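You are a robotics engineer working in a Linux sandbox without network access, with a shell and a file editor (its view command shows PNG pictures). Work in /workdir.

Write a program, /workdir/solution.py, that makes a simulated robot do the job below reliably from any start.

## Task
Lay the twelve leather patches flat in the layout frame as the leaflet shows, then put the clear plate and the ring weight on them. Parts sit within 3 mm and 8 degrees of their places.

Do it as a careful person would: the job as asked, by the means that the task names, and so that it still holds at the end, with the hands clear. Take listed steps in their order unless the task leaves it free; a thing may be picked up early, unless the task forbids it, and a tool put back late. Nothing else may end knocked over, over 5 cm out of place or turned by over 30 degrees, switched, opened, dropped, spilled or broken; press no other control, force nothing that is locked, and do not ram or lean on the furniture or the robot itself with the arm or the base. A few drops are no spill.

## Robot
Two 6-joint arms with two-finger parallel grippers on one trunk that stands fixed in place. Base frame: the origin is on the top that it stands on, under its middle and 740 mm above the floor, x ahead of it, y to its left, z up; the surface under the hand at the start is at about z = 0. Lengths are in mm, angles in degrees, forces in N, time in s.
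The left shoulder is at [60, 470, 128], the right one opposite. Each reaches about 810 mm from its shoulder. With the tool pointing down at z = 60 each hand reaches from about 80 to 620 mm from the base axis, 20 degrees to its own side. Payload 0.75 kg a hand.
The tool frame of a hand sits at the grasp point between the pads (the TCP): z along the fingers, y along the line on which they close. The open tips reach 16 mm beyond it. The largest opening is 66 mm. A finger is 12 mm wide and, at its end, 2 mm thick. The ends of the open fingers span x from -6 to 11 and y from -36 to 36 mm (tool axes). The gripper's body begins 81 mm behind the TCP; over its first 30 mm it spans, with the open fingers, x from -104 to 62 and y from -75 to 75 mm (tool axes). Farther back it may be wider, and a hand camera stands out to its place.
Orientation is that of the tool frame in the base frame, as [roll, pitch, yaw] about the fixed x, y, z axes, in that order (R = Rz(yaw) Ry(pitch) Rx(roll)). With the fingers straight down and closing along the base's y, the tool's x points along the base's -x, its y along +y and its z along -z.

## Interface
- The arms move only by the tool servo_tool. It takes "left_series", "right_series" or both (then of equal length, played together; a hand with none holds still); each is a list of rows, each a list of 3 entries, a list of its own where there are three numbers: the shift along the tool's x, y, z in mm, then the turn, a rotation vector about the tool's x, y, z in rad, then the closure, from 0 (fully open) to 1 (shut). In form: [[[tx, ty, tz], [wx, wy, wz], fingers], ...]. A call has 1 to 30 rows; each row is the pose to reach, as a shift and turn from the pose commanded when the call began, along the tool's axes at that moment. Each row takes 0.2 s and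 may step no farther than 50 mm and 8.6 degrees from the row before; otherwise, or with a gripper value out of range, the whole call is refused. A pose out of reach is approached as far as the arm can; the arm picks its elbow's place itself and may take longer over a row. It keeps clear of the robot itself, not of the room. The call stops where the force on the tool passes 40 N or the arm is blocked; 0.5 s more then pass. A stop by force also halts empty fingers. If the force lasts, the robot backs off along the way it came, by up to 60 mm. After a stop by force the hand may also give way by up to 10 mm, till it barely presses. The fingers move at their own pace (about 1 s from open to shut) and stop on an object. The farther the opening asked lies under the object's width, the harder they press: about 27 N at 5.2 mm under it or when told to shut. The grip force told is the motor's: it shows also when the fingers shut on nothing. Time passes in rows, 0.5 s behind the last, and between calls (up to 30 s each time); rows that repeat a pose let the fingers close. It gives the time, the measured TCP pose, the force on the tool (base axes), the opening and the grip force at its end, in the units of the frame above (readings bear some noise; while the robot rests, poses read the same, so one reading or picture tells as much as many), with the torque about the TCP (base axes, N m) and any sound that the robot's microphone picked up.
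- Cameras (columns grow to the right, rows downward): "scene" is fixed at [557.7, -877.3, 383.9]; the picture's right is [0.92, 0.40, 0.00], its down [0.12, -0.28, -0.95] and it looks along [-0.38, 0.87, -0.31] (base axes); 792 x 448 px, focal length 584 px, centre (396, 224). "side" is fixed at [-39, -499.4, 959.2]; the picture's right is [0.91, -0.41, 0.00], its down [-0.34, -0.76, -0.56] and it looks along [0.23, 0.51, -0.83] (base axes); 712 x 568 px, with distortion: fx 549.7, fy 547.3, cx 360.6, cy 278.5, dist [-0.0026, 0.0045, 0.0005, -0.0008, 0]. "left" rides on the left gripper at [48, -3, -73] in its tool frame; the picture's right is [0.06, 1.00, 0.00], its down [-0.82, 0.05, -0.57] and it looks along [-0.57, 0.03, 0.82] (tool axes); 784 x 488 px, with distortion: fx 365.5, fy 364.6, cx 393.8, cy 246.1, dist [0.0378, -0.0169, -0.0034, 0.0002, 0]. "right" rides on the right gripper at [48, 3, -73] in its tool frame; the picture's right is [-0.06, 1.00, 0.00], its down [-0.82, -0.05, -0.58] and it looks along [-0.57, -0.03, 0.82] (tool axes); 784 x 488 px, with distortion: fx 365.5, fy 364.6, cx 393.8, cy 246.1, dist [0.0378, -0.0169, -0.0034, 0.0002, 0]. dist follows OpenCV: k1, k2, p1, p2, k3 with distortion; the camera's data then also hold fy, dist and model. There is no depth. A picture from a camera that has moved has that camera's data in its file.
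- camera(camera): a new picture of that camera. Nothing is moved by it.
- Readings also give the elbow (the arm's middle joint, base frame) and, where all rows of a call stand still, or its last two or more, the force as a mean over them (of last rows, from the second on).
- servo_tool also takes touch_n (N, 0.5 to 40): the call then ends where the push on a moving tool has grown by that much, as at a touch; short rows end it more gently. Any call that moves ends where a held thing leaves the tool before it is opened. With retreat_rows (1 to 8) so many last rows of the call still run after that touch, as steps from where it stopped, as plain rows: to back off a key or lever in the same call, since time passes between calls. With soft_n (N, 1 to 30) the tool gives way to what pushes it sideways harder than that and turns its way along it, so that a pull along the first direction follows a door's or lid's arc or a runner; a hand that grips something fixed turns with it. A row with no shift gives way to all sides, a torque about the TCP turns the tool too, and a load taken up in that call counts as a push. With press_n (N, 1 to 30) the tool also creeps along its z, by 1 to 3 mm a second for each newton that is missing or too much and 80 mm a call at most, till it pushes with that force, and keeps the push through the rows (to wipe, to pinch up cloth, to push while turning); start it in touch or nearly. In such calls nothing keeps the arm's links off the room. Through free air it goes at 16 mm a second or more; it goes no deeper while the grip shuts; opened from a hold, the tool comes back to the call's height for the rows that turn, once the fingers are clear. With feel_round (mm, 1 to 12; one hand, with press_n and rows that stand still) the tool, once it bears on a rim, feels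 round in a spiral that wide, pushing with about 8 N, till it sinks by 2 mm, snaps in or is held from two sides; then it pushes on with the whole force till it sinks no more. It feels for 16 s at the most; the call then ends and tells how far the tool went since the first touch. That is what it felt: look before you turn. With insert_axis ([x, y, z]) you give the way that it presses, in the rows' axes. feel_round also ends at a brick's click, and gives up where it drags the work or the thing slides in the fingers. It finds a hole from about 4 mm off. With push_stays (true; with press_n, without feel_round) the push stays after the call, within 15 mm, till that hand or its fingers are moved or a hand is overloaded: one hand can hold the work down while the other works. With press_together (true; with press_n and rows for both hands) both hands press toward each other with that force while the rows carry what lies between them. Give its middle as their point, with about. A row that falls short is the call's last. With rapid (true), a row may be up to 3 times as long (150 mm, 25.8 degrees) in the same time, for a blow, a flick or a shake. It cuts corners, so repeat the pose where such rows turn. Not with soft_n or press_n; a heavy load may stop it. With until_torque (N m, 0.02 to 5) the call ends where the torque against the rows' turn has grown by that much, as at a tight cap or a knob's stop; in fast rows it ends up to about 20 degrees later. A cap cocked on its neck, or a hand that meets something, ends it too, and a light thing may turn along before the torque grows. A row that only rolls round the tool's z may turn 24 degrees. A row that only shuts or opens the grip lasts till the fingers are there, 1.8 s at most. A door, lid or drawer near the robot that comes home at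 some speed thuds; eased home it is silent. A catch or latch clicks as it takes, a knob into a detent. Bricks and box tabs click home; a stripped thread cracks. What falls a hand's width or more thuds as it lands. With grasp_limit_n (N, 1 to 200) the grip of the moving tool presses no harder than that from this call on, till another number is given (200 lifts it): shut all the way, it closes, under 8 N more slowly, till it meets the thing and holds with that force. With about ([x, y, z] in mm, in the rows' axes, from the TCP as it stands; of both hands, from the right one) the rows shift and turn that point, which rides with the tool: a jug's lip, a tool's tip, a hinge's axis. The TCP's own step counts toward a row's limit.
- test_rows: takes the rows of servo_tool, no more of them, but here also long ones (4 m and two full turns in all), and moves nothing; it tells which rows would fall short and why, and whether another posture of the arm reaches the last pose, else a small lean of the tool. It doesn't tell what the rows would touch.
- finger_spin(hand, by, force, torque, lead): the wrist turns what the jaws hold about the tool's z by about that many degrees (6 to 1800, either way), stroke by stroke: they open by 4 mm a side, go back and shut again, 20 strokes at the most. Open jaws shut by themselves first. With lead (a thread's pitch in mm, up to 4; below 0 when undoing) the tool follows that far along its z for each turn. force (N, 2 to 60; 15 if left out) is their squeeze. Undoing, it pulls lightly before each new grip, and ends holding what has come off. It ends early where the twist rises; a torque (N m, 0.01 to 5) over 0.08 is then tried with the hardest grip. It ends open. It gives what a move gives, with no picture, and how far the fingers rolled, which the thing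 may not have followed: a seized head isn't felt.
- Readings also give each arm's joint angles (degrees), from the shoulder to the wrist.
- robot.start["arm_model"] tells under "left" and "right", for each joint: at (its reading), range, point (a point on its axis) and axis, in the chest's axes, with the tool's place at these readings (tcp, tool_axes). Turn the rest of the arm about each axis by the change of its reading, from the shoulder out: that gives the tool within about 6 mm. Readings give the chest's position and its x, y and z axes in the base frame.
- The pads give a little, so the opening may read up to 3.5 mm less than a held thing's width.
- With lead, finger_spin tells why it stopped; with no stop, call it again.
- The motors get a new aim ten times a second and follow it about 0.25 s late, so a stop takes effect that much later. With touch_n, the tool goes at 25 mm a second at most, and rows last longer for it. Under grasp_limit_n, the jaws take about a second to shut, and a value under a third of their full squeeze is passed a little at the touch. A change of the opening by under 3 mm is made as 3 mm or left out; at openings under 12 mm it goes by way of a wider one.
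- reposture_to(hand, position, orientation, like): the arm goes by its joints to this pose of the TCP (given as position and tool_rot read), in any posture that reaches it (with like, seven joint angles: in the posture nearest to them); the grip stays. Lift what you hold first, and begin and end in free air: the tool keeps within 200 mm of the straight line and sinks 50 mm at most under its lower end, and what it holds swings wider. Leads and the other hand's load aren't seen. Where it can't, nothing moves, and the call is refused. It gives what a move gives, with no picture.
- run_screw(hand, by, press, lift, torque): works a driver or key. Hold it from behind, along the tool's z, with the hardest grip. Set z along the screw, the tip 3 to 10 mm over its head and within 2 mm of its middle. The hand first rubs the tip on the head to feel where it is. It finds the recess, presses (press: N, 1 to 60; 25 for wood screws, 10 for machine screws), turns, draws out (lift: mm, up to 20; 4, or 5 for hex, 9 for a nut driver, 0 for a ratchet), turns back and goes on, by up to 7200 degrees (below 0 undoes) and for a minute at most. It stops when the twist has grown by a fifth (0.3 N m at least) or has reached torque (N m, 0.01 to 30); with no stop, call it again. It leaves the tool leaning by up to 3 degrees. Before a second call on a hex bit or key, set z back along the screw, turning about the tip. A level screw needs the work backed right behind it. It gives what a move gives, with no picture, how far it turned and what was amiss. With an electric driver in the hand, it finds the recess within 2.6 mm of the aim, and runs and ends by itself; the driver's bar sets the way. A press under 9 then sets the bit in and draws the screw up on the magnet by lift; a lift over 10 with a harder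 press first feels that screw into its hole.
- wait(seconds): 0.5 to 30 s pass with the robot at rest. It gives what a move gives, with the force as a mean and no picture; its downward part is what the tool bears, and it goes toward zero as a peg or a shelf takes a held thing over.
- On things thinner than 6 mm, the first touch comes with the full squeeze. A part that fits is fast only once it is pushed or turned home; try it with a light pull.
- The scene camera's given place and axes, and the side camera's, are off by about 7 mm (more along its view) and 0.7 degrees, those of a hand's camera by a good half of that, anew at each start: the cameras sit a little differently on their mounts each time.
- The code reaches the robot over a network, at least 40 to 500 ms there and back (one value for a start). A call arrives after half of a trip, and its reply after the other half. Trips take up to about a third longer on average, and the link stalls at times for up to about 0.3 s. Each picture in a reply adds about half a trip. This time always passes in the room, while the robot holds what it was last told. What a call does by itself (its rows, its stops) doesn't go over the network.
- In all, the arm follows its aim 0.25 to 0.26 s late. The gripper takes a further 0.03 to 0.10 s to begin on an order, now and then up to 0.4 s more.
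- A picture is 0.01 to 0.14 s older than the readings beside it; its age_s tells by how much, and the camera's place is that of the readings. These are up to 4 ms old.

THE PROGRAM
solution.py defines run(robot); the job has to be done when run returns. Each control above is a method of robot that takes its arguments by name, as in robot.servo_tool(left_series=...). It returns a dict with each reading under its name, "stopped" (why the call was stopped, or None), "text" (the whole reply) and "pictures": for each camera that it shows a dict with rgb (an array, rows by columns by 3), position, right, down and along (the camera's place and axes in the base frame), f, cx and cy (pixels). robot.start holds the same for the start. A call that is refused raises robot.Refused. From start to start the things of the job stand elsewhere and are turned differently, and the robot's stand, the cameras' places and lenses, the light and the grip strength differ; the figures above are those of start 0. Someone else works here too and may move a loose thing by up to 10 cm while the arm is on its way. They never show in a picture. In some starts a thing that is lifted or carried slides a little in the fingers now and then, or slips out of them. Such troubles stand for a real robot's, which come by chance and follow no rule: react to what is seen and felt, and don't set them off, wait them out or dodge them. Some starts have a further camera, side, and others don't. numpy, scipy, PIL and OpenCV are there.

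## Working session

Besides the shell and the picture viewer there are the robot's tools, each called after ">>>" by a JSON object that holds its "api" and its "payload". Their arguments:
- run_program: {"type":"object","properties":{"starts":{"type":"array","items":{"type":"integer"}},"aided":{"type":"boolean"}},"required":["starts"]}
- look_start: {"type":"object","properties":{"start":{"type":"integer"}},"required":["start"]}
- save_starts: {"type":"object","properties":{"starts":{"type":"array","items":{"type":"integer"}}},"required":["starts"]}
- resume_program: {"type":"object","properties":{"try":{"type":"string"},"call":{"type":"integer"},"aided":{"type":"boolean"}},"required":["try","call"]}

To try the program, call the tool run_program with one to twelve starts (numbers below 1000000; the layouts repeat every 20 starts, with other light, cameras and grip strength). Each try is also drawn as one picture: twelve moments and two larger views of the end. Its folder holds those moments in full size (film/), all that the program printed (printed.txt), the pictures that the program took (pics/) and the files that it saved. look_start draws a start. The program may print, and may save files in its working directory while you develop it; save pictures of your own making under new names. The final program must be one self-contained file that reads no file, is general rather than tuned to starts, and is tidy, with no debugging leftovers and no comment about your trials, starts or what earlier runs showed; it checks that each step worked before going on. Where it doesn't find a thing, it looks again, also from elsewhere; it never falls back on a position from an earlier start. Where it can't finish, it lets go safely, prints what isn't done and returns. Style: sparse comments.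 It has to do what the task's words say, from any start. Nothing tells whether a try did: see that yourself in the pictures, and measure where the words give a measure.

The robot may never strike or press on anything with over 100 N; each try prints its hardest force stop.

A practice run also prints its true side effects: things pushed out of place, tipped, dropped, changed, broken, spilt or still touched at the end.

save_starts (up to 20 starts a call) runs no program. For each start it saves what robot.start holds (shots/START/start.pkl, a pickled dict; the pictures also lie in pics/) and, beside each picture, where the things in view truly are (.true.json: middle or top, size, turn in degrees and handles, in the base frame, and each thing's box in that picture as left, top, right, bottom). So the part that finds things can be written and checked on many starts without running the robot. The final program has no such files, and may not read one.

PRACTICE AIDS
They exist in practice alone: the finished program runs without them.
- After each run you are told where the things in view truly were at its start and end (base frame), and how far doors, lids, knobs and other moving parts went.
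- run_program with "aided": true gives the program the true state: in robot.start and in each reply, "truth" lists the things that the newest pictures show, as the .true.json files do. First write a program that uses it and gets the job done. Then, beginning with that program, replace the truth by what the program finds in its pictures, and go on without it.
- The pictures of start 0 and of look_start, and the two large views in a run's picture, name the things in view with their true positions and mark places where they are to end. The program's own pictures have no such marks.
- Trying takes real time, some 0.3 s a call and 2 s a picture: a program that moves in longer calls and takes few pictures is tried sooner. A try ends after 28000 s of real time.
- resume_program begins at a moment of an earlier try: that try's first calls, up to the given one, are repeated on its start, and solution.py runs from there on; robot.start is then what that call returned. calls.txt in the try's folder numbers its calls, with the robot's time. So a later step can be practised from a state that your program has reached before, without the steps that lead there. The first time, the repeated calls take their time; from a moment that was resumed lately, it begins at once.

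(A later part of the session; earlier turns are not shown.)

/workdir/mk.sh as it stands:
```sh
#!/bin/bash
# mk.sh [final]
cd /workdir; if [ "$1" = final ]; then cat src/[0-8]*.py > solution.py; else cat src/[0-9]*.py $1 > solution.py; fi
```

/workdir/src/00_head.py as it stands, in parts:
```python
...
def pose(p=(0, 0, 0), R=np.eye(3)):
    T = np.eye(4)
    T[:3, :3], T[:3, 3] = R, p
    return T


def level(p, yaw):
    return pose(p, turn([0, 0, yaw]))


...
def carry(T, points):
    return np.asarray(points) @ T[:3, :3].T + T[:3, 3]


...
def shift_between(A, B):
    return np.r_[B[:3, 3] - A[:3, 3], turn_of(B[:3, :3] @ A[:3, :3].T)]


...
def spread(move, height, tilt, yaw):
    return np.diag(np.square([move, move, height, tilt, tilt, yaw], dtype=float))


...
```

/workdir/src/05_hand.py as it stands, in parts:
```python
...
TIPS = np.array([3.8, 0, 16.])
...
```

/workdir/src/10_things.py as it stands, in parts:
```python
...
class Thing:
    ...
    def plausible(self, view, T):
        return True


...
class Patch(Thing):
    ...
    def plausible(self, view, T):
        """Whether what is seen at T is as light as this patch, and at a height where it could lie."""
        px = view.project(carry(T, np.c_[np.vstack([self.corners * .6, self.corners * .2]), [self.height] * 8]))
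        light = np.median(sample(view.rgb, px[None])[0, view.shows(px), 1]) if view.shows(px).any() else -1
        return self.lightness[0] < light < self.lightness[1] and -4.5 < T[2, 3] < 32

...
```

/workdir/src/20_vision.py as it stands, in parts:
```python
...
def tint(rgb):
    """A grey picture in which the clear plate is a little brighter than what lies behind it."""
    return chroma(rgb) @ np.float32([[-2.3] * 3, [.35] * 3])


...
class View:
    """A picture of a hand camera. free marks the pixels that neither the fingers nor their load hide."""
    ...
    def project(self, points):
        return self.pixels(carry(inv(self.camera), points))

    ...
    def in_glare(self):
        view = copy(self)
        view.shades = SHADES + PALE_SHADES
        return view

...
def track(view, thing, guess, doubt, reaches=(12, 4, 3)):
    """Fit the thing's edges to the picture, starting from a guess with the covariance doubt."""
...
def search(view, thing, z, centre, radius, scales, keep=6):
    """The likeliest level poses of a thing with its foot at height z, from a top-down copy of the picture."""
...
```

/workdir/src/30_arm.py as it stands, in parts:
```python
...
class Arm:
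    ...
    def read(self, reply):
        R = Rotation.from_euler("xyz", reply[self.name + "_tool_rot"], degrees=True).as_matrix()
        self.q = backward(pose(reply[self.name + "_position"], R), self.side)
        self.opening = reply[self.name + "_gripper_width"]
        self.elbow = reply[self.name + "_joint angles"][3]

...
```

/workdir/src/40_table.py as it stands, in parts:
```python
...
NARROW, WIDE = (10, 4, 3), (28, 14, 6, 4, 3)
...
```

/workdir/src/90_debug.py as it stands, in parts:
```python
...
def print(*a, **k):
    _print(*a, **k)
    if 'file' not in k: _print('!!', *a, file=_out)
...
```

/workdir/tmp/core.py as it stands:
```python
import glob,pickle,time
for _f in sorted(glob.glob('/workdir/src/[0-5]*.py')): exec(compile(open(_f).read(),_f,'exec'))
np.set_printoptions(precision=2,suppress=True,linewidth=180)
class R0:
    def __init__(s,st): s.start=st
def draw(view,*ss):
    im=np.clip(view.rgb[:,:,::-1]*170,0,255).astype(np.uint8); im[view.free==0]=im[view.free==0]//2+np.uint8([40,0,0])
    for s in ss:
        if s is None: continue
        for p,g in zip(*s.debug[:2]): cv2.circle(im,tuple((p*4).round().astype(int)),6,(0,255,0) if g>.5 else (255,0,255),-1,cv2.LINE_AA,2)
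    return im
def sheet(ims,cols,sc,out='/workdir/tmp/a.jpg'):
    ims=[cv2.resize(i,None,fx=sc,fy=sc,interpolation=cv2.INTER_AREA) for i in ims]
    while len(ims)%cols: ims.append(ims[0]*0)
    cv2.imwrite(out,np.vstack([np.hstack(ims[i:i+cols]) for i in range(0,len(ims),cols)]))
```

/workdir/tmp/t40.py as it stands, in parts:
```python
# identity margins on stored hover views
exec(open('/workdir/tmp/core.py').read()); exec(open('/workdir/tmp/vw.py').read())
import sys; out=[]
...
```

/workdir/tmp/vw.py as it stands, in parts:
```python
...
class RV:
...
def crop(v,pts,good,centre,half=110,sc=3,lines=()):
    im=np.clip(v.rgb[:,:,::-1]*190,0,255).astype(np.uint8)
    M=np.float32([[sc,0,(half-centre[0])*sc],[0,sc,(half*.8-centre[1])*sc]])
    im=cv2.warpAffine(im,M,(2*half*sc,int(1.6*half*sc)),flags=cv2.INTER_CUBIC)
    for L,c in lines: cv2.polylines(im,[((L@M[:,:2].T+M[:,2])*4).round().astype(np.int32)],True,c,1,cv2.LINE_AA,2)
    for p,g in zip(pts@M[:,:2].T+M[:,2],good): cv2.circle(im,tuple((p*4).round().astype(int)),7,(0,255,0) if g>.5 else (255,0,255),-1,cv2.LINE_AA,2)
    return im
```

>>> {"api": "run_program", "payload": {"starts": [140,141,142,143,145,147], "aided": true}}

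```text
start 140: the program ran to its end; ended at 680 s after 512 calls; force stops 0; side effects: none; picture: runs/035_start140/film.png
truly, at the start (base frame, mm): layout frame middle [256.0, -7.0, 19.0], turned -89.0 degrees; leather patch middle [201.0, -316.0, 19.0], turned -79.0 degrees; leather patch middle [195.0, 213.0, 19.0], turned -104.0 degrees; leather patch middle [272.0, -314.0, 19.0], turned -82.0 degrees; leather patch middle [276.0, 299.0, 19.0], turned -98.0 degrees; leather patch middle [268.0, -226.0, 19.0], turned -73.0 degrees; leather patch middle [198.0, 387.0, 19.0], turned -101.0 degrees; leather patch middle [281.0, -398.0, 19.0], turned -83.0 degrees; leather patch middle [273.0, 215.0, 19.0], turned -81.0 degrees; leather patch middle [273.0, 386.0, 19.0], turned -106.0 degrees; leather patch middle [196.0, -231.0, 19.0], turned -80.0 degrees; leather patch middle [202.0, -402.0, 19.0], turned -91.0 degrees; leather patch middle [195.0, 303.0, 19.0], turned -82.0 degrees; pressing plate middle [397.0, 296.0, 51.0], turned -92.0 degrees; ring weight middle [424.0, 11.0, 16.0], turned 12.0 degrees; patch board middle [316.0, -312.0, 9.0], turned -87.0 degrees
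truly, at the end (base frame, mm): layout frame middle [256.0, -7.0, 19.0], turned -89.0 degrees; leather patch middle [208.0, 68.0, 18.0], turned -89.0 degrees; leather patch middle [253.0, 73.0, 18.0], turned -89.0 degrees; leather patch middle [296.0, 73.0, 18.0], turned -90.0 degrees; leather patch middle [215.0, 18.0, 18.0], turned -88.0 degrees; leather patch middle [259.0, 18.0, 18.0], turned -87.0 degrees; leather patch middle [302.0, 20.0, 18.0], turned -88.0 degrees; leather patch middle [211.0, -35.0, 18.0], turned -89.0 degrees; leather patch middle [251.0, -35.0, 18.0], turned -89.0 degrees; leather patch middle [354.0, 45.0, 14.0], turned -89.0 degrees; leather patch middle [196.0, -231.0, 19.0], turned -80.0 degrees; leather patch middle [202.0, -402.0, 19.0], turned -91.0 degrees; leather patch middle [195.0, 303.0, 19.0], turned -82.0 degrees; pressing plate middle [397.0, 296.0, 51.0], turned -92.0 degrees; ring weight middle [424.0, 11.0, 16.0], turned 12.0 degrees; patch board middle [316.0, -312.0, 9.0], turned -87.0 degrees
STAGED drop grey patch of column 1 at [293. 133.  55.] call 96
again (call 98): the held thing left the tool
again (call 111): the grey patch of column 1 lies elsewhere than it seemed
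STAGED frame off by [ -7. -96.   0.] with brown patch of column 1 call 139
again (call 141): the layout frame is not where it was
STAGED black patch of column 2 off by [-20. -46.   0.] call 214
again (call 217): the black patch of column 2 is not where it was
STAGED drop black patch of column 3 at [340.  40.  61.] call 340
again (call 342): the held thing left the tool
stopped: the black patch of column 3 is not to be found
not done: black patch of column 3, black patch of column 4, grey patch of column 4, red patch of column 4, clear plate, ring weight
cpu 175 s, nudges 1

start 141: the program ran to its end; ended at 972 s after 761 calls; force stops 0; side effects: none; picture: runs/035_start141/film.png
truly, at the start (base frame, mm): layout frame middle [336.0, 46.0, 19.0], turned -88.0 degrees; leather patch middle [257.0, -241.0, 19.0], turned -81.0 degrees; leather patch middle [255.0, 263.0, 19.0], turned -101.0 degrees; leather patch middle [328.0, -240.0, 19.0], turned -84.0 degrees; leather patch middle [332.0, 353.0, 19.0], turned -95.0 degrees; leather patch middle [326.0, -153.0, 19.0], turned -75.0 degrees; leather patch middle [251.0, 438.0, 19.0], turned -98.0 degrees; leather patch middle [334.0, -324.0, 19.0], turned -85.0 degrees; leather patch middle [333.0, 268.0, 19.0], turned -78.0 degrees; leather patch middle [326.0, 439.0, 19.0], turned -103.0 degrees; leather patch middle [255.0, -155.0, 19.0], turned -82.0 degrees; leather patch middle [255.0, -326.0, 19.0], turned -93.0 degrees; leather patch middle [251.0, 353.0, 19.0], turned -79.0 degrees; pressing plate middle [454.0, 355.0, 51.0], turned -89.0 degrees; ring weight middle [122.0, -6.0, 16.0], turned 85.0 degrees; patch board middle [372.0, -239.0, 9.0], turned -89.0 degrees
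truly, at the end (base frame, mm): layout frame middle [336.0, 46.0, 19.0], turned -88.0 degrees; leather patch middle [290.0, 121.0, 18.0], turned -89.0 degrees; leather patch middle [333.0, 124.0, 18.0], turned -88.0 degrees; leather patch middle [376.0, 127.0, 18.0], turned -89.0 degrees; leather patch middle [294.0, 71.0, 18.0], turned -88.0 degrees; leather patch middle [339.0, 72.0, 18.0], turned -88.0 degrees; leather patch middle [382.0, 73.0, 18.0], turned -88.0 degrees; leather patch middle [290.0, 17.0, 18.0], turned -88.0 degrees; leather patch middle [331.0, 19.0, 18.0], turned -89.0 degrees; leather patch middle [375.0, 20.0, 18.0], turned -90.0 degrees; leather patch middle [296.0, -36.0, 18.0], turned -88.0 degrees; leather patch middle [340.0, -33.0, 18.0], turned -88.0 degrees; leather patch middle [383.0, -30.0, 18.0], turned -88.0 degrees; pressing plate middle [289.0, 74.0, 58.0], turned -96.0 degrees; ring weight middle [122.0, -6.0, 16.0], turned 85.0 degrees; patch board middle [372.0, -239.0, 9.0], turned -89.0 degrees
STAGED black patch of column 1 off by [ 86. -18.   0.] call 50
again (call 52): the black patch of column 1 is not where it was
STAGED grey patch of column 1 off by [ 79. -16.   0.] call 104
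again (call 106): the grey patch of column 1 is not where it was
STAGED frame off by [15.  7.  0.] with brown patch of column 1 call 143
STAGED drop red patch of column 2 at [207.  86.  57.] call 188
again (call 190): the held thing left the tool
STAGED frame off by [-85. -21.   0.] with grey patch of column 2 call 271
again (call 273): the layout frame is not where it was
STAGED drop brown patch of column 3 at [293.  18.  57.] call 306
again (call 308): the held thing left the tool
STAGED red patch of column 3 off by [-37.  -9.   0.] call 334
again (call 337): the red patch of column 3 is not where it was
STAGED frame off by [ 55. -21.   0.] with red patch of column 3 call 349
STAGED drop red patch of column 3 at [382.   8.  53.] call 351
again (call 369): the layout frame is not where it was
STAGED grey patch of column 4 off by [ -9. -16.   0.] call 439
again (call 441): the grey patch of column 4 is not where it was
again (call 453): right arm: stopped in row 4 (right hand): the held thing left the tool; the commanded pose is now the measured one
again (call 524): right arm: stopped in row 5 (right hand): the held thing left the tool; the commanded pose is now the measured one
STAGED drop red patch of column 4 at [402. -61.  54.] call 539
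STAGED frame off by [-14.  13.   0.] with clear plate call 586
STAGED drop clear plate at [296.  75.  55.] call 588
stopped: the clear plate is not to be found
not done: clear plate, ring weight
cpu 106 s, nudges 0

start 142: the program ran to its end; ended at 1103 s after 698 calls; force stops 0; side effects: none; picture: runs/035_start142/film.png
truly, at the start (base frame, mm): layout frame middle [287.0, 13.0, 19.0], turned -99.0 degrees; leather patch middle [249.0, -285.0, 19.0], turned -85.0 degrees; leather patch middle [240.0, 233.0, 19.0], turned -106.0 degrees; leather patch middle [320.0, -290.0, 19.0], turned -88.0 degrees; leather patch middle [324.0, 315.0, 19.0], turned -100.0 degrees; leather patch middle [324.0, -202.0, 19.0], turned -79.0 degrees; leather patch middle [250.0, 407.0, 19.0], turned -103.0 degrees; leather patch middle [320.0, -374.0, 19.0], turned -89.0 degrees; leather patch middle [318.0, 231.0, 19.0], turned -83.0 degrees; leather patch middle [326.0, 402.0, 19.0], turned -108.0 degrees; leather patch middle [252.0, -200.0, 19.0], turned -86.0 degrees; leather patch middle [241.0, -371.0, 19.0], turned -97.0 degrees; leather patch middle [244.0, 323.0, 19.0], turned -84.0 degrees; pressing plate middle [446.0, 308.0, 51.0], turned -94.0 degrees; ring weight middle [451.0, -86.0, 16.0], turned -177.0 degrees; patch board middle [364.0, 313.0, 11.0], turned -94.0 degrees
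truly, at the end (base frame, mm): layout frame middle [287.0, 12.0, 19.0], turned -99.0 degrees; leather patch middle [255.0, 93.0, 18.0], turned -99.0 degrees; leather patch middle [298.0, 89.0, 18.0], turned -100.0 degrees; leather patch middle [343.0, 85.0, 18.0], turned -101.0 degrees; leather patch middle [252.0, 44.0, 18.0], turned -99.0 degrees; leather patch middle [295.0, 36.0, 18.0], turned -99.0 degrees; leather patch middle [337.0, 30.0, 18.0], turned -99.0 degrees; leather patch middle [236.0, -8.0, 18.0], turned -99.0 degrees; leather patch middle [278.0, -13.0, 18.0], turned -99.0 degrees; leather patch middle [320.0, -21.0, 18.0], turned -100.0 degrees; leather patch middle [232.0, -61.0, 18.0], turned -99.0 degrees; leather patch middle [277.0, -65.0, 18.0], turned -100.0 degrees; leather patch middle [319.0, -72.0, 18.0], turned -98.0 degrees; pressing plate middle [267.0, -33.0, 61.0], turned -101.0 degrees; ring weight middle [451.0, -86.0, 16.0], turned -177.0 degrees; patch board middle [364.0, -291.0, 9.0], turned -93.0 degrees
STAGED black patch of column 1 off by [ 6. 17.  0.] call 45
again (call 47): the black patch of column 1 is not where it was
again (call 77): the black patch of column 1 is not where it was
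STAGED drop black patch of column 1 at [344.  95.  54.] call 94
again (call 96): the held thing left the tool
STAGED brown patch of column 1 off by [ -9. -27.   0.] call 136
again (call 139): the brown patch of column 1 is not where it was
STAGED red patch of column 2 off by [-20.  26.   0.] call 186
again (call 188): the red patch of column 2 is not where it was
STAGED grey patch of column 2 off by [28. -5.  0.] call 244
again (call 247): the grey patch of column 2 is not where it was
STAGED black patch of column 3 off by [ 20. -67.   0.] call 335
again (call 337): the black patch of column 3 is not where it was
STAGED drop black patch of column 3 at [305.   1.  55.] call 355
again (call 357): the held thing left the tool
STAGED drop black patch of column 4 at [229. -70.  52.] call 399
STAGED frame off by [ 26. -58.   0.] with clear plate call 502
STAGED drop clear plate at [267. -36.  54.] call 523
stopped: the clear plate is not to be found
not done: clear plate, ring weight
cpu 106 s, nudges 0

start 143: the program ran to its end; ended at 705 s after 592 calls; force stops 0; side effects: none; picture: runs/035_start143/film.png
truly, at the start (base frame, mm): layout frame middle [338.0, 63.0, 19.0], turned -102.0 degrees; leather patch middle [242.0, -235.0, 19.0], turned -86.0 degrees; leather patch middle [250.0, 281.0, 19.0], turned -102.0 degrees; leather patch middle [312.0, -242.0, 19.0], turned -89.0 degrees; leather patch middle [329.0, 369.0, 19.0], turned -96.0 degrees; leather patch middle [319.0, -154.0, 19.0], turned -80.0 degrees; leather patch middle [249.0, 455.0, 19.0], turned -99.0 degrees; leather patch middle [310.0, -326.0, 19.0], turned -90.0 degrees; leather patch middle [328.0, 284.0, 19.0], turned -79.0 degrees; leather patch middle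 [325.0, 455.0, 19.0], turned -104.0 degrees; leather patch middle [248.0, -150.0, 19.0], turned -87.0 degrees; leather patch middle [232.0, -321.0, 19.0], turned -98.0 degrees; leather patch middle [248.0, 371.0, 19.0], turned -80.0 degrees; pressing plate middle [451.0, 369.0, 51.0], turned -90.0 degrees; ring weight middle [483.0, -185.0, 25.0], turned 143.0 degrees; patch board middle [356.0, -245.0, 9.0], turned -94.0 degrees
truly, at the end (base frame, mm): layout frame middle [338.0, 63.0, 19.0], turned -102.0 degrees; leather patch middle [311.0, 146.0, 18.0], turned -102.0 degrees; leather patch middle [353.0, 140.0, 18.0], turned -103.0 degrees; leather patch middle [397.0, 133.0, 18.0], turned -102.0 degrees; leather patch middle [304.0, 96.0, 18.0], turned -102.0 degrees; leather patch middle [347.0, 86.0, 18.0], turned -102.0 degrees; leather patch middle [390.0, 79.0, 18.0], turned -101.0 degrees; leather patch middle [288.0, 45.0, 18.0], turned -103.0 degrees; leather patch middle [327.0, 37.0, 18.0], turned -102.0 degrees; leather patch middle [370.0, 28.0, 18.0], turned -103.0 degrees; leather patch middle [280.0, -7.0, 18.0], turned -101.0 degrees; leather patch middle [324.0, -15.0, 18.0], turned -100.0 degrees; leather patch middle [365.0, -23.0, 18.0], turned -103.0 degrees; pressing plate middle [404.0, 95.0, 56.0], turned -102.0 degrees; ring weight middle [483.0, -185.0, 25.0], turned 143.0 degrees; patch board middle [356.0, -245.0, 9.0], turned -94.0 degrees
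STAGED frame off by [-61.  78.   0.] with black patch of column 1 call 48
again (call 50): the layout frame is not where it was
STAGED frame off by [-11.  81.   0.] with grey patch of column 1 call 95
again (call 97): the layout frame is not where it was
STAGED frame off by [-66.  28.   0.] with black patch of column 2 call 193
STAGED drop clear plate at [380. 106.  57.] call 421
again (call 423): the held thing left the tool
stopped: the clear plate is not to be found
not done: clear plate, ring weight
cpu 70 s, nudges 0

start 145: the program ran to its end; ended at 949 s after 627 calls; force stops 0; side effects: none; picture: runs/035_start145/film.png
truly, at the start (base frame, mm): layout frame middle [285.0, 9.0, 19.0], turned -109.0 degrees; leather patch middle [235.0, -312.0, 19.0], turned -81.0 degrees; leather patch middle [251.0, 239.0, 19.0], turned -102.0 degrees; leather patch middle [306.0, -312.0, 19.0], turned -84.0 degrees; leather patch middle [329.0, 327.0, 19.0], turned -96.0 degrees; leather patch middle [305.0, -224.0, 19.0], turned -75.0 degrees; leather patch middle [248.0, 413.0, 19.0], turned -99.0 degrees; leather patch middle [311.0, -396.0, 19.0], turned -85.0 degrees; leather patch middle [328.0, 243.0, 19.0], turned -79.0 degrees; leather patch middle [324.0, 414.0, 19.0], turned -104.0 degrees; leather patch middle [233.0, -227.0, 19.0], turned -82.0 degrees; leather patch middle [233.0, -398.0, 19.0], turned -93.0 degrees; leather patch middle [248.0, 329.0, 19.0], turned -80.0 degrees; pressing plate middle [451.0, 329.0, 51.0], turned -90.0 degrees; ring weight middle [402.0, -300.0, 25.0], turned 8.0 degrees; patch board middle [350.0, -311.0, 9.0], turned -89.0 degrees
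truly, at the end (base frame, mm): layout frame middle [286.0, 11.0, 19.0], turned -109.0 degrees; leather patch middle [269.0, 97.0, 18.0], turned -110.0 degrees; leather patch middle [311.0, 85.0, 18.0], turned -109.0 degrees; leather patch middle [353.0, 73.0, 18.0], turned -110.0 degrees; leather patch middle [257.0, 48.0, 18.0], turned -108.0 degrees; leather patch middle [298.0, 33.0, 18.0], turned -110.0 degrees; leather patch middle [339.0, 20.0, 18.0], turned -109.0 degrees; leather patch middle [234.0, 0.0, 18.0], turned -110.0 degrees; leather patch middle [273.0, -14.0, 18.0], turned -109.0 degrees; leather patch middle [313.0, -27.0, 18.0], turned -108.0 degrees; leather patch middle [219.0, -52.0, 18.0], turned -108.0 degrees; leather patch middle [262.0, -64.0, 18.0], turned -109.0 degrees; leather patch middle [305.0, -77.0, 18.0], turned -108.0 degrees; pressing plate middle [287.0, 11.0, 51.0], turned -109.0 degrees; ring weight middle [288.0, 12.0, 42.0], turned 56.0 degrees; patch board middle [350.0, -311.0, 9.0], turned -89.0 degrees
STAGED grey patch of column 1 off by [ 54. -15.   0.] call 81
again (call 83): the grey patch of column 1 is not where it was
again (call 98): left arm: stopped in row 4 (left hand): the held thing left the tool; the commanded pose is now the measured one
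STAGED drop grey patch of column 1 at [316.  93.  54.] call 112
again (call 114): the held thing left the tool
again (call 124): the left hand met something on its way down
again (call 131): the left hand met something on its way down
STAGED drop brown patch of column 1 at [367.  72.  53.] call 186
again (call 188): the held thing left the tool
STAGED drop black patch of column 2 at [284.   7.  54.] call 250
STAGED red patch of column 3 off by [-20.  29.   0.] call 334
again (call 337): the red patch of column 3 is not where it was
STAGED frame off by [-4. 24.  0.] with red patch of column 3 call 349
again (call 351): the layout frame is not where it was
STAGED drop grey patch of column 4 at [220. -94.  51.] call 433
again (call 447): the grey patch of column 4 was mistaken
STAGED clear plate off by [  5. -24.   0.] call 535
again (call 538): the clear plate is not where it was
STAGED ring weight off by [-43.  16.   0.] call 563
again (call 566): the ring weight is not where it was
STAGED frame off by [  1. -68.   0.] with ring weight call 577
STAGED drop ring weight at [285. -66.  89.] call 580
again (call 597): the layout frame is not where it was
done
cpu 94 s, nudges 2

start 147: the program ran to its end; ended at 1052 s after 860 calls; force stops 0; side effects: none; picture: runs/035_start147/film.png
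truly, at the start (base frame, mm): layout frame middle [330.0, 50.0, 19.0], turned -97.0 degrees; leather patch middle [247.0, -257.0, 19.0], turned -84.0 degrees; leather patch middle [247.0, 263.0, 19.0], turned -102.0 degrees; leather patch middle [318.0, -261.0, 19.0], turned -87.0 degrees; leather patch middle [325.0, 351.0, 19.0], turned -96.0 degrees; leather patch middle [321.0, -173.0, 19.0], turned -78.0 degrees; leather patch middle [245.0, 438.0, 19.0], turned -99.0 degrees; leather patch middle [319.0, -345.0, 19.0], turned -88.0 degrees; leather patch middle [324.0, 267.0, 19.0], turned -79.0 degrees; leather patch middle [320.0, 438.0, 19.0], turned -104.0 degrees; leather patch middle [250.0, -172.0, 19.0], turned -85.0 degrees; leather patch middle [240.0, -343.0, 19.0], turned -96.0 degrees; leather patch middle [244.0, 353.0, 19.0], turned -80.0 degrees; pressing plate middle [447.0, 352.0, 51.0], turned -90.0 degrees; ring weight middle [438.0, -344.0, 25.0], turned 125.0 degrees; patch board middle [365.0, 352.0, 11.0], turned -90.0 degrees
truly, at the end (base frame, mm): layout frame middle [330.0, 50.0, 19.0], turned -97.0 degrees; leather patch middle [296.0, 131.0, 18.0], turned -97.0 degrees; leather patch middle [338.0, 127.0, 18.0], turned -97.0 degrees; leather patch middle [382.0, 125.0, 18.0], turned -97.0 degrees; leather patch middle [293.0, 81.0, 18.0], turned -97.0 degrees; leather patch middle [338.0, 76.0, 18.0], turned -97.0 degrees; leather patch middle [380.0, 70.0, 18.0], turned -97.0 degrees; leather patch middle [280.0, 29.0, 18.0], turned -98.0 degrees; leather patch middle [321.0, 24.0, 18.0], turned -97.0 degrees; leather patch middle [364.0, 18.0, 18.0], turned -98.0 degrees; leather patch middle [278.0, -24.0, 18.0],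 turned -97.0 degrees; leather patch middle [322.0, -28.0, 18.0], turned -96.0 degrees; leather patch middle [365.0, -32.0, 18.0], turned -96.0 degrees; pressing plate middle [331.0, 51.0, 51.0], turned -97.0 degrees; ring weight middle [193.0, -34.0, 27.0], turned 83.0 degrees; patch board middle [362.0, -262.0, 9.0], turned -92.0 degrees
STAGED frame off by [ -2. -19.   0.] with black patch of column 1 call 50
STAGED red patch of column 2 off by [-15.   7.   0.] call 160
again (call 162): the red patch of column 2 lies elsewhere than it seemed
STAGED drop black patch of column 2 at [338.  77.  52.] call 218
again (call 220): the held thing left the tool
STAGED drop red patch of column 3 at [374.  48.  55.] call 313
again (call 315): the held thing left the tool
STAGED drop black patch of column 3 at [439.  52.  56.] call 354
STAGED drop black patch of column 4 at [247. -81.  57.] call 401
STAGED red patch of column 4 off by [51. 33.  0.] call 455
again (call 458): the red patch of column 4 is not where it was
STAGED clear plate off by [30. 26.  0.] call 515
again (call 517): the clear plate is not where it was
STAGED drop clear plate at [294.  68.  52.] call 535
STAGED ring weight off by [69. 29.  0.] call 666
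again (call 669): the ring weight is not where it was
STAGED drop ring weight at [314.  39.  87.] call 687
stopped: the ring weight is not to be found
not done: ring weight
cpu 98 s, nudges 0
```

```bash
cd /workdir && ./mk.sh; ls runs/035_start140/film; cat > tmp/t42.py <<'EOF'
import pickle,glob,re
for d in sorted(glob.glob('/workdir/runs/0[23]*')):
    try: L=pickle.load(open(d+'/log.pkl','rb')); txt=open(d+'/dbg.txt').read()
    except Exception: continue
    for i,(n,k,r) in enumerate(L):
        if r.get('stopped') and 'left the tool' in r['stopped']:
            h='left' if 'left hand' in r['stopped'] else 'right'
            st=[m for m in re.findall(r'STEP (.*) call (\d+)',txt) if int(m[1])<i]
            prev=[x for x in L[:i] if h+'_position' in x[2]][-1][2]
            print(d[-12:],i,st[-1] if st else '',r['stopped'][:17],'of',len(k[h+'_series']),prev[h+'_position'],'->',r[h+'_position'])
EOF
python tmp/t42.py
```

```text
00_0s.png
01_25s.png
02_62s.png
03_88s.png
04_113s.png
05_170s.png
06_215s.png
07_301s.png
08_373s.png
09_460s.png
10_638s.png
11_680s.png
023_start103 256 ('brown patch of column 3', '227') stopped in row 3  of 4 [291.5, 46.2, 34.9] -> [292.3, 48.8, 52.0]
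028_start111 272 ('red patch of column 3', '262') stopped in row 4  of 4 [326.8, 269.2, 29.1] -> [331.3, 267.3, 74.9]
032_start118 402 ('grey patch of column 4', '401') stopped in row 6  of 12 [240.6, -395.7, 70.8] -> [285.4, -241.6, 70.7]
032_start122 499 ('ring weight', '498') stopped in row 4  of 4 [449.8, -82.2, 69.4] -> [450.3, -82.3, 118.6]
034_start132 417 ('ring weight', '416') stopped in row 4  of 4 [485.3, -193.5, 68.9] -> [484.8, -192.1, 126.5]
035_start141 453 ('grey patch of column 4', '445') stopped in row 4  of 4 [270.4, -330.9, 30.4] -> [270.9, -330.6, 72.3]
035_start141 524 ('red patch of column 4', '515') stopped in row 5  of 5 [199.6, -63.7, 15.6] -> [199.9, -61.7, 66.5]
035_start145 98 ('grey patch of column 1', '90') stopped in row 4  of 4 [243.2, 240.4, 29.5] -> [243.9, 239.9, 72.3]
```

```bash
cd /workdir && cat > tmp/t43.py <<'EOF'
exec(open('/workdir/tmp/core.py').read()); exec(open('/workdir/tmp/vw.py').read())
import sys; ims=[]
for a in sys.argv[1:]:
    d,n=a.split(':'); R=RV(d); ns=sorted(R.file); k=[x for x in ns if x>=int(n)][0]
    im=cv2.imread(R.file[k]); cv2.putText(im,'%s %d'%(d[-3:],k),(10,30),0,1,(0,255,255),2); ims.append(im)
sheet(ims,min(2,len(ims)),.8 if len(ims)>2 else 1)
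EOF
python tmp/t43.py 035_start140:344 035_start141:592 035_start142:527 035_start143:425 035_start147:691 035_start147:695; for r in 140 141 142 143 147; do python - <<EOF
import pickle
L=pickle.load(open('/workdir/runs/035_start$r/log.pkl','rb'))
key={140:'leather',147:'ring'}.get($r,'plate')
for i in range(len(L)-1,0,-1):
    tr=L[i][2].get('truth')
    if not tr: continue
    tr=tr.get('things',tr) if isinstance(tr,dict) else tr
    t=[t for t in tr if key in t['name'] and (key!='leather' or t['tilt']>5)]
    if t: print($r,i,{k:v for k,v in t[0].items() if k in('centre','tilt','foot_top_z','size','middle')}); break
EOF
done
```

```text
140 512 {'centre': [354.0, 45.0, 14.0], 'size': [46.0, 55.0, 4.0], 'tilt': 27, 'foot_top_z': [0.0, 29.0]}
141 761 {'centre': [289.0, 74.0, 58.0], 'size': [250.0, 140.0, 60.0], 'tilt': 12, 'foot_top_z': [10.0, 106.0]}
142 698 {'centre': [267.0, -33.0, 61.0], 'size': [250.0, 140.0, 60.0], 'tilt': 5, 'foot_top_z': [20.0, 102.0]}
143 592 {'centre': [404.0, 95.0, 56.0], 'size': [250.0, 140.0, 60.0], 'tilt': 12, 'foot_top_z': [11.0, 100.0]}
147 860 {'centre': [193.0, -34.0, 27.0], 'size': [54.0, 54.0, 32.0], 'tilt': 90, 'foot_top_z': [-8.0, 62.0]}
```

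View /workdir/tmp/a.jpg

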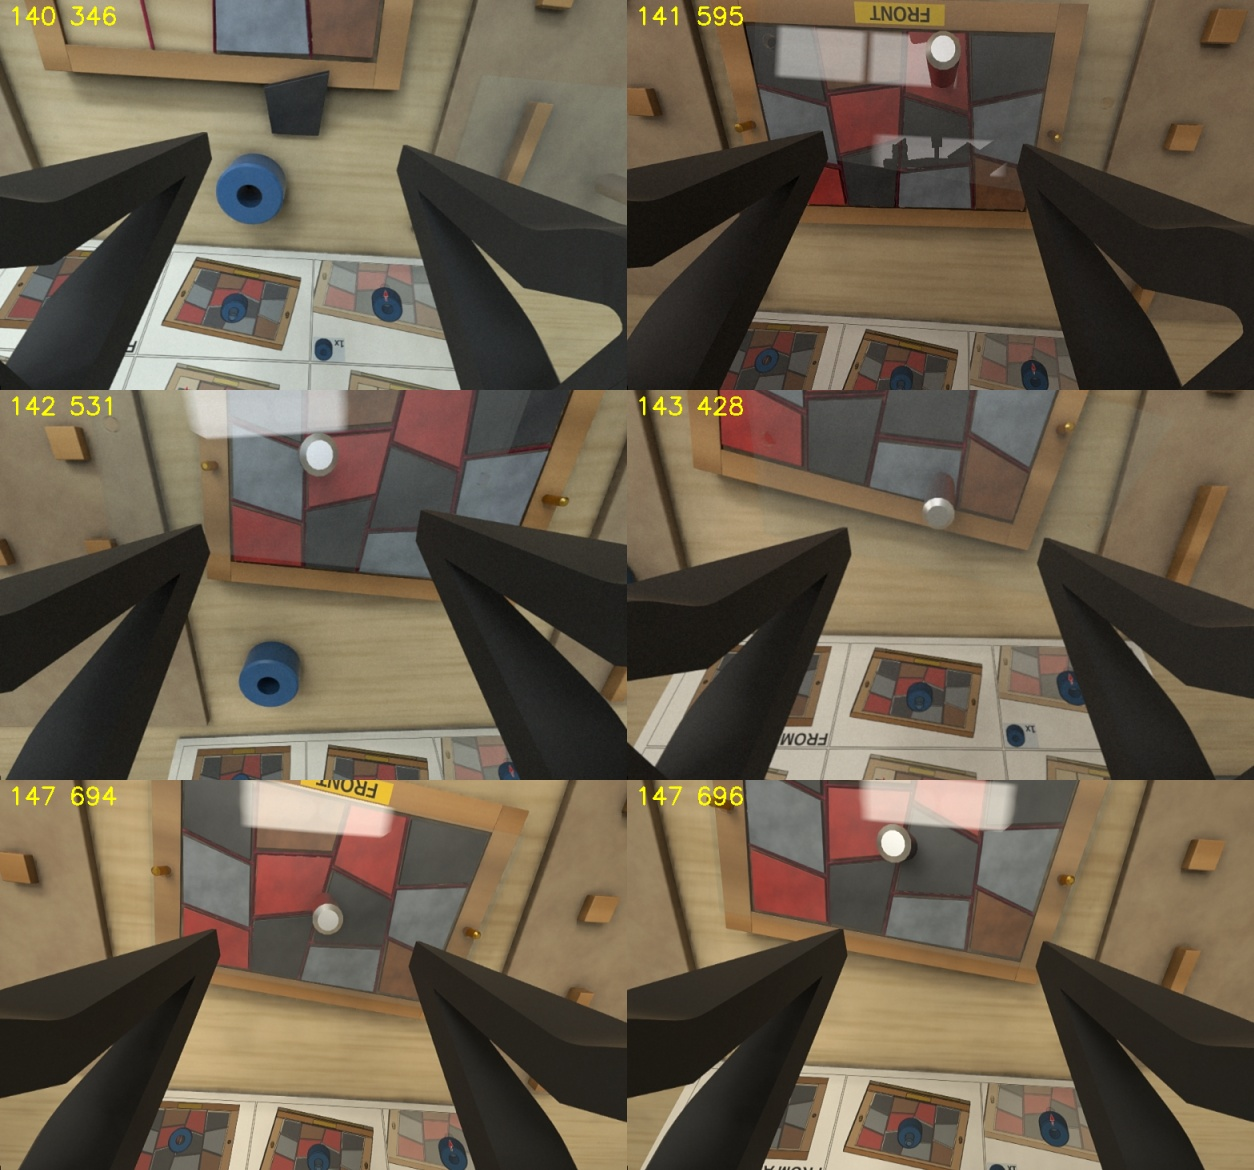

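```bash
cd /workdir && cat > tmp/ckv.py <<'EOF'
# exec after core+vw. CK(run, call) -> .job, .views(): (n, View, centre)
class CK:
    def __init__(s,run,call):
        s.R=RV(run); s.call=call
        class U(pickle.Unpickler):
            def persistent_load(self,k): return None if k=='robot' else globals()[k]
        s.job=U(open(s.R.d+'/ck_%d.pkl'%call,'rb')).load()
    def views(s,upto=10**9):
        for n in sorted(s.R.file):
            if not s.call<n<=upto: continue
            name=s.R.log[n][1]['camera']; arm=[a for a in s.job.arms if a.name==name][0]
            arm.read([l[2] for l in s.R.log[:n] if name+'_position' in l[2]][-1])
            p=dict(s.R.log[n][2]['pictures'][name],rgb=cv2.imread(s.R.file[n])[:,:,::-1].copy())
            yield n,View(p,arm),carry(arm.tool,TIPS)[:2]
def show(v,s,thing,half=110,sc=2):
    return crop(v,s.debug[0],s.debug[1],v.project(carry(s.pose,[0,0,thing.height/2])),half=half,sc=sc)
def p6(T): return shift_between(pose(),T).round(0)
EOF
ls runs/035_start140/ck_3* runs/035_start141/ck_5[89]* runs/035_start142/ck_52* runs/035_start143/ck_42* runs/035_start147/ck_6[89]*; cat > tmp/t44.py <<'EOF'
exec(open('/workdir/tmp/core.py').read()); exec(open('/workdir/tmp/vw.py').read()); exec(open('/workdir/tmp/ckv.py').read())
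C=CK('035_start140',344); th=C.job.patches[8]
for n,v,c in C.views(365):
    v=v.in_glare(); g=search(v,th,th.usual_z,c,180,(.92,.96,1,1.04,1.08))
    near=[T for T in g if norm(T[:2,3]-[354,45])<30]
    print(n,c.round(),len(g),[p6(T) for T in near])
    for T in near:
        for yaw in (0,90,180,270):
          for d,r in ((spread(8,8,4,4),(12,6,4,3)),(spread(8,8,15,10),(12,6,4,3)),(spread(8,8,15,10),WIDE)):
            s=track(v,th,T@level((0,0,0),yaw),d,r)
            if s and s.agree>.6: print('    ',yaw,d[3,3]**.5,r[0],'%.2f %.2f'%(s.agree,s.share),p6(s.pose),th.plausible(v,s.pose))
EOF
python tmp/t44.py
```

```text
runs/035_start140/ck_307.pkl
runs/035_start140/ck_326.pkl
runs/035_start140/ck_327.pkl
runs/035_start140/ck_336.pkl
runs/035_start140/ck_344.pkl
runs/035_start141/ck_58.pkl
runs/035_start141/ck_586.pkl
runs/035_start141/ck_593.pkl
runs/035_start142/ck_528.pkl
runs/035_start143/ck_426.pkl
runs/035_start147/ck_684.pkl
runs/035_start147/ck_691.pkl
346 [352.  55.] 6 [array([355.,  47.,  -1.,   0.,   0.,   0.])]
     0 4.0 12 0.79 1.00 [356.  47. -17.  -2.   2.  -1.] False
     0 15.0 12 0.98 1.00 [353.  46.  10.  -0.  27.   1.] True
     0 15.0 28 0.98 1.00 [353.  46.  11.   0.  27.   1.] True
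     90 4.0 12 0.66 1.00 [357.  42. -16.  -2.   0.  85.] False
     90 15.0 12 0.67 1.00 [354.  44.   2.   8. -26.  88.] True
     270 15.0 12 0.67 1.00 [356.  46.   3.  16.  17. -78.] True
     270 15.0 28 0.67 1.00 [356.  46.   3.  16.  17. -78.] True
348 [385.  92.] 6 [array([355.,  42., -12.,   0.,   0.,   0.])]
     0 4.0 12 0.71 1.00 [353.  45.  -4.  -1.   1.   1.] True
     0 15.0 12 0.95 1.00 [354.  46.   7.   0.  25.   1.] True
     0 15.0 28 0.94 1.00 [354.  46.   7.   0.  25.   1.] True
     90 4.0 12 0.70 1.00 [357.  39. -21.   2.  -2.  88.] False
     90 15.0 12 0.71 1.00 [357.  39. -18.   5.  -5.  88.] False
     90 15.0 28 0.68 1.00 [356.  41. -11.  10.  -8.  88.] False
     270 15.0 28 0.69 1.00 [356.  48.  18.  13.  28. -78.] True
350 [291.  41.] 6 [array([363.,  45., -12.,   0.,   0.,   0.])]
     0 4.0 12 0.75 1.00 [367.  48. -30.  -1.  12.  -2.] False
     0 15.0 12 0.97 1.00 [355.  44.   7.  -1.  30.   1.] True
     0 15.0 28 0.99 1.00 [353.  44.   9.  -0.  27.   1.] True
     90 4.0 12 0.67 1.00 [358.  41. -11.  -3.   2.  84.] False
     90 15.0 28 0.65 1.00 [355.  42.   2.  -8.  32.  85.] True
     270 4.0 12 0.67 1.00 [366.  43. -23.  -2.   5. -83.] False
     270 15.0 12 0.65 1.00 [365.  44. -18.  -5.   9. -82.] False
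     270 15.0 28 0.65 1.00 [364.  44. -15.  -6.  10. -82.] False
352 [359. 131.] 6 [array([357.,  39., -12.,   0.,   0.,   6.])]
     0 4.0 12 0.66 1.00 [355.  40. -12.  -1.   2.   1.] False
     0 15.0 12 0.98 1.00 [354.  46.   9.  -0.  27.   1.] True
     0 15.0 28 1.00 1.00 [354.  46.   9.  -0.  27.   1.] True
     90 4.0 12 0.65 1.00 [358.  36. -13.   8.  -0.  91.] False
     90 15.0 12 0.71 1.00 [356.  40.  -3.  14.  -1.  90.] True
     90 15.0 28 0.75 1.00 [355.  40.  -2.  -4. -24. 103.] True
     270 15.0 12 0.72 1.00 [356.  47.  13.   5.  25. -77.] True
     270 15.0 28 0.73 1.00 [356.  48.  14.   4.  24. -77.] True
355 [357. -60.] 6 [array([358.,  53., -12.,   0.,   0., -12.])]
     0 4.0 12 0.65 1.00 [355.  52.  -4.  -1.   9. -10.] True
     0 15.0 12 1.00 1.00 [353.  46.   7.  -0.  27.   1.] True
     0 15.0 28 1.00 1.00 [353.  46.   7.   0.  27.   1.] True
     90 15.0 12 0.68 1.00 [356.  49.  -3.   6.  24.  81.] True
     90 15.0 28 0.70 1.00 [356.  49.  -3.   6.  24.  81.] True
     270 15.0 12 0.61 1.00 [358.  50.  -8. -19.  -6. -88.] False
     270 15.0 28 0.67 1.00 [356.  44.   3. -27.  -3. -89.] True
358 [239.  41.] 6 []
360 [288. 132.] 6 []
363 [291. -48.] 6 []
365 [ 404. -101.] 6 []
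```

```bash
cd /workdir && cat > tmp/t45.py <<'EOF'
exec(open('/workdir/tmp/core.py').read()); exec(open('/workdir/tmp/vw.py').read()); exec(open('/workdir/tmp/ckv.py').read())
ims=[]
for run,call,upto in (('035_start141',593,600),('035_start142',528,535),('035_start143',426,432)):
    C=CK(run,call)
    for n,v,c in list(C.views(upto))[:2]:
        g=tint(cv2.GaussianBlur(v.rgb,(0,0),.8))[...,0]; m=np.median(g)
        ims.append(cv2.cvtColor(np.clip((g-m)*200+128,0,255).astype(np.uint8),cv2.COLOR_GRAY2BGR))
sheet(ims,2,.8)
EOF
python tmp/t45.py
```

```text
(no output)
```

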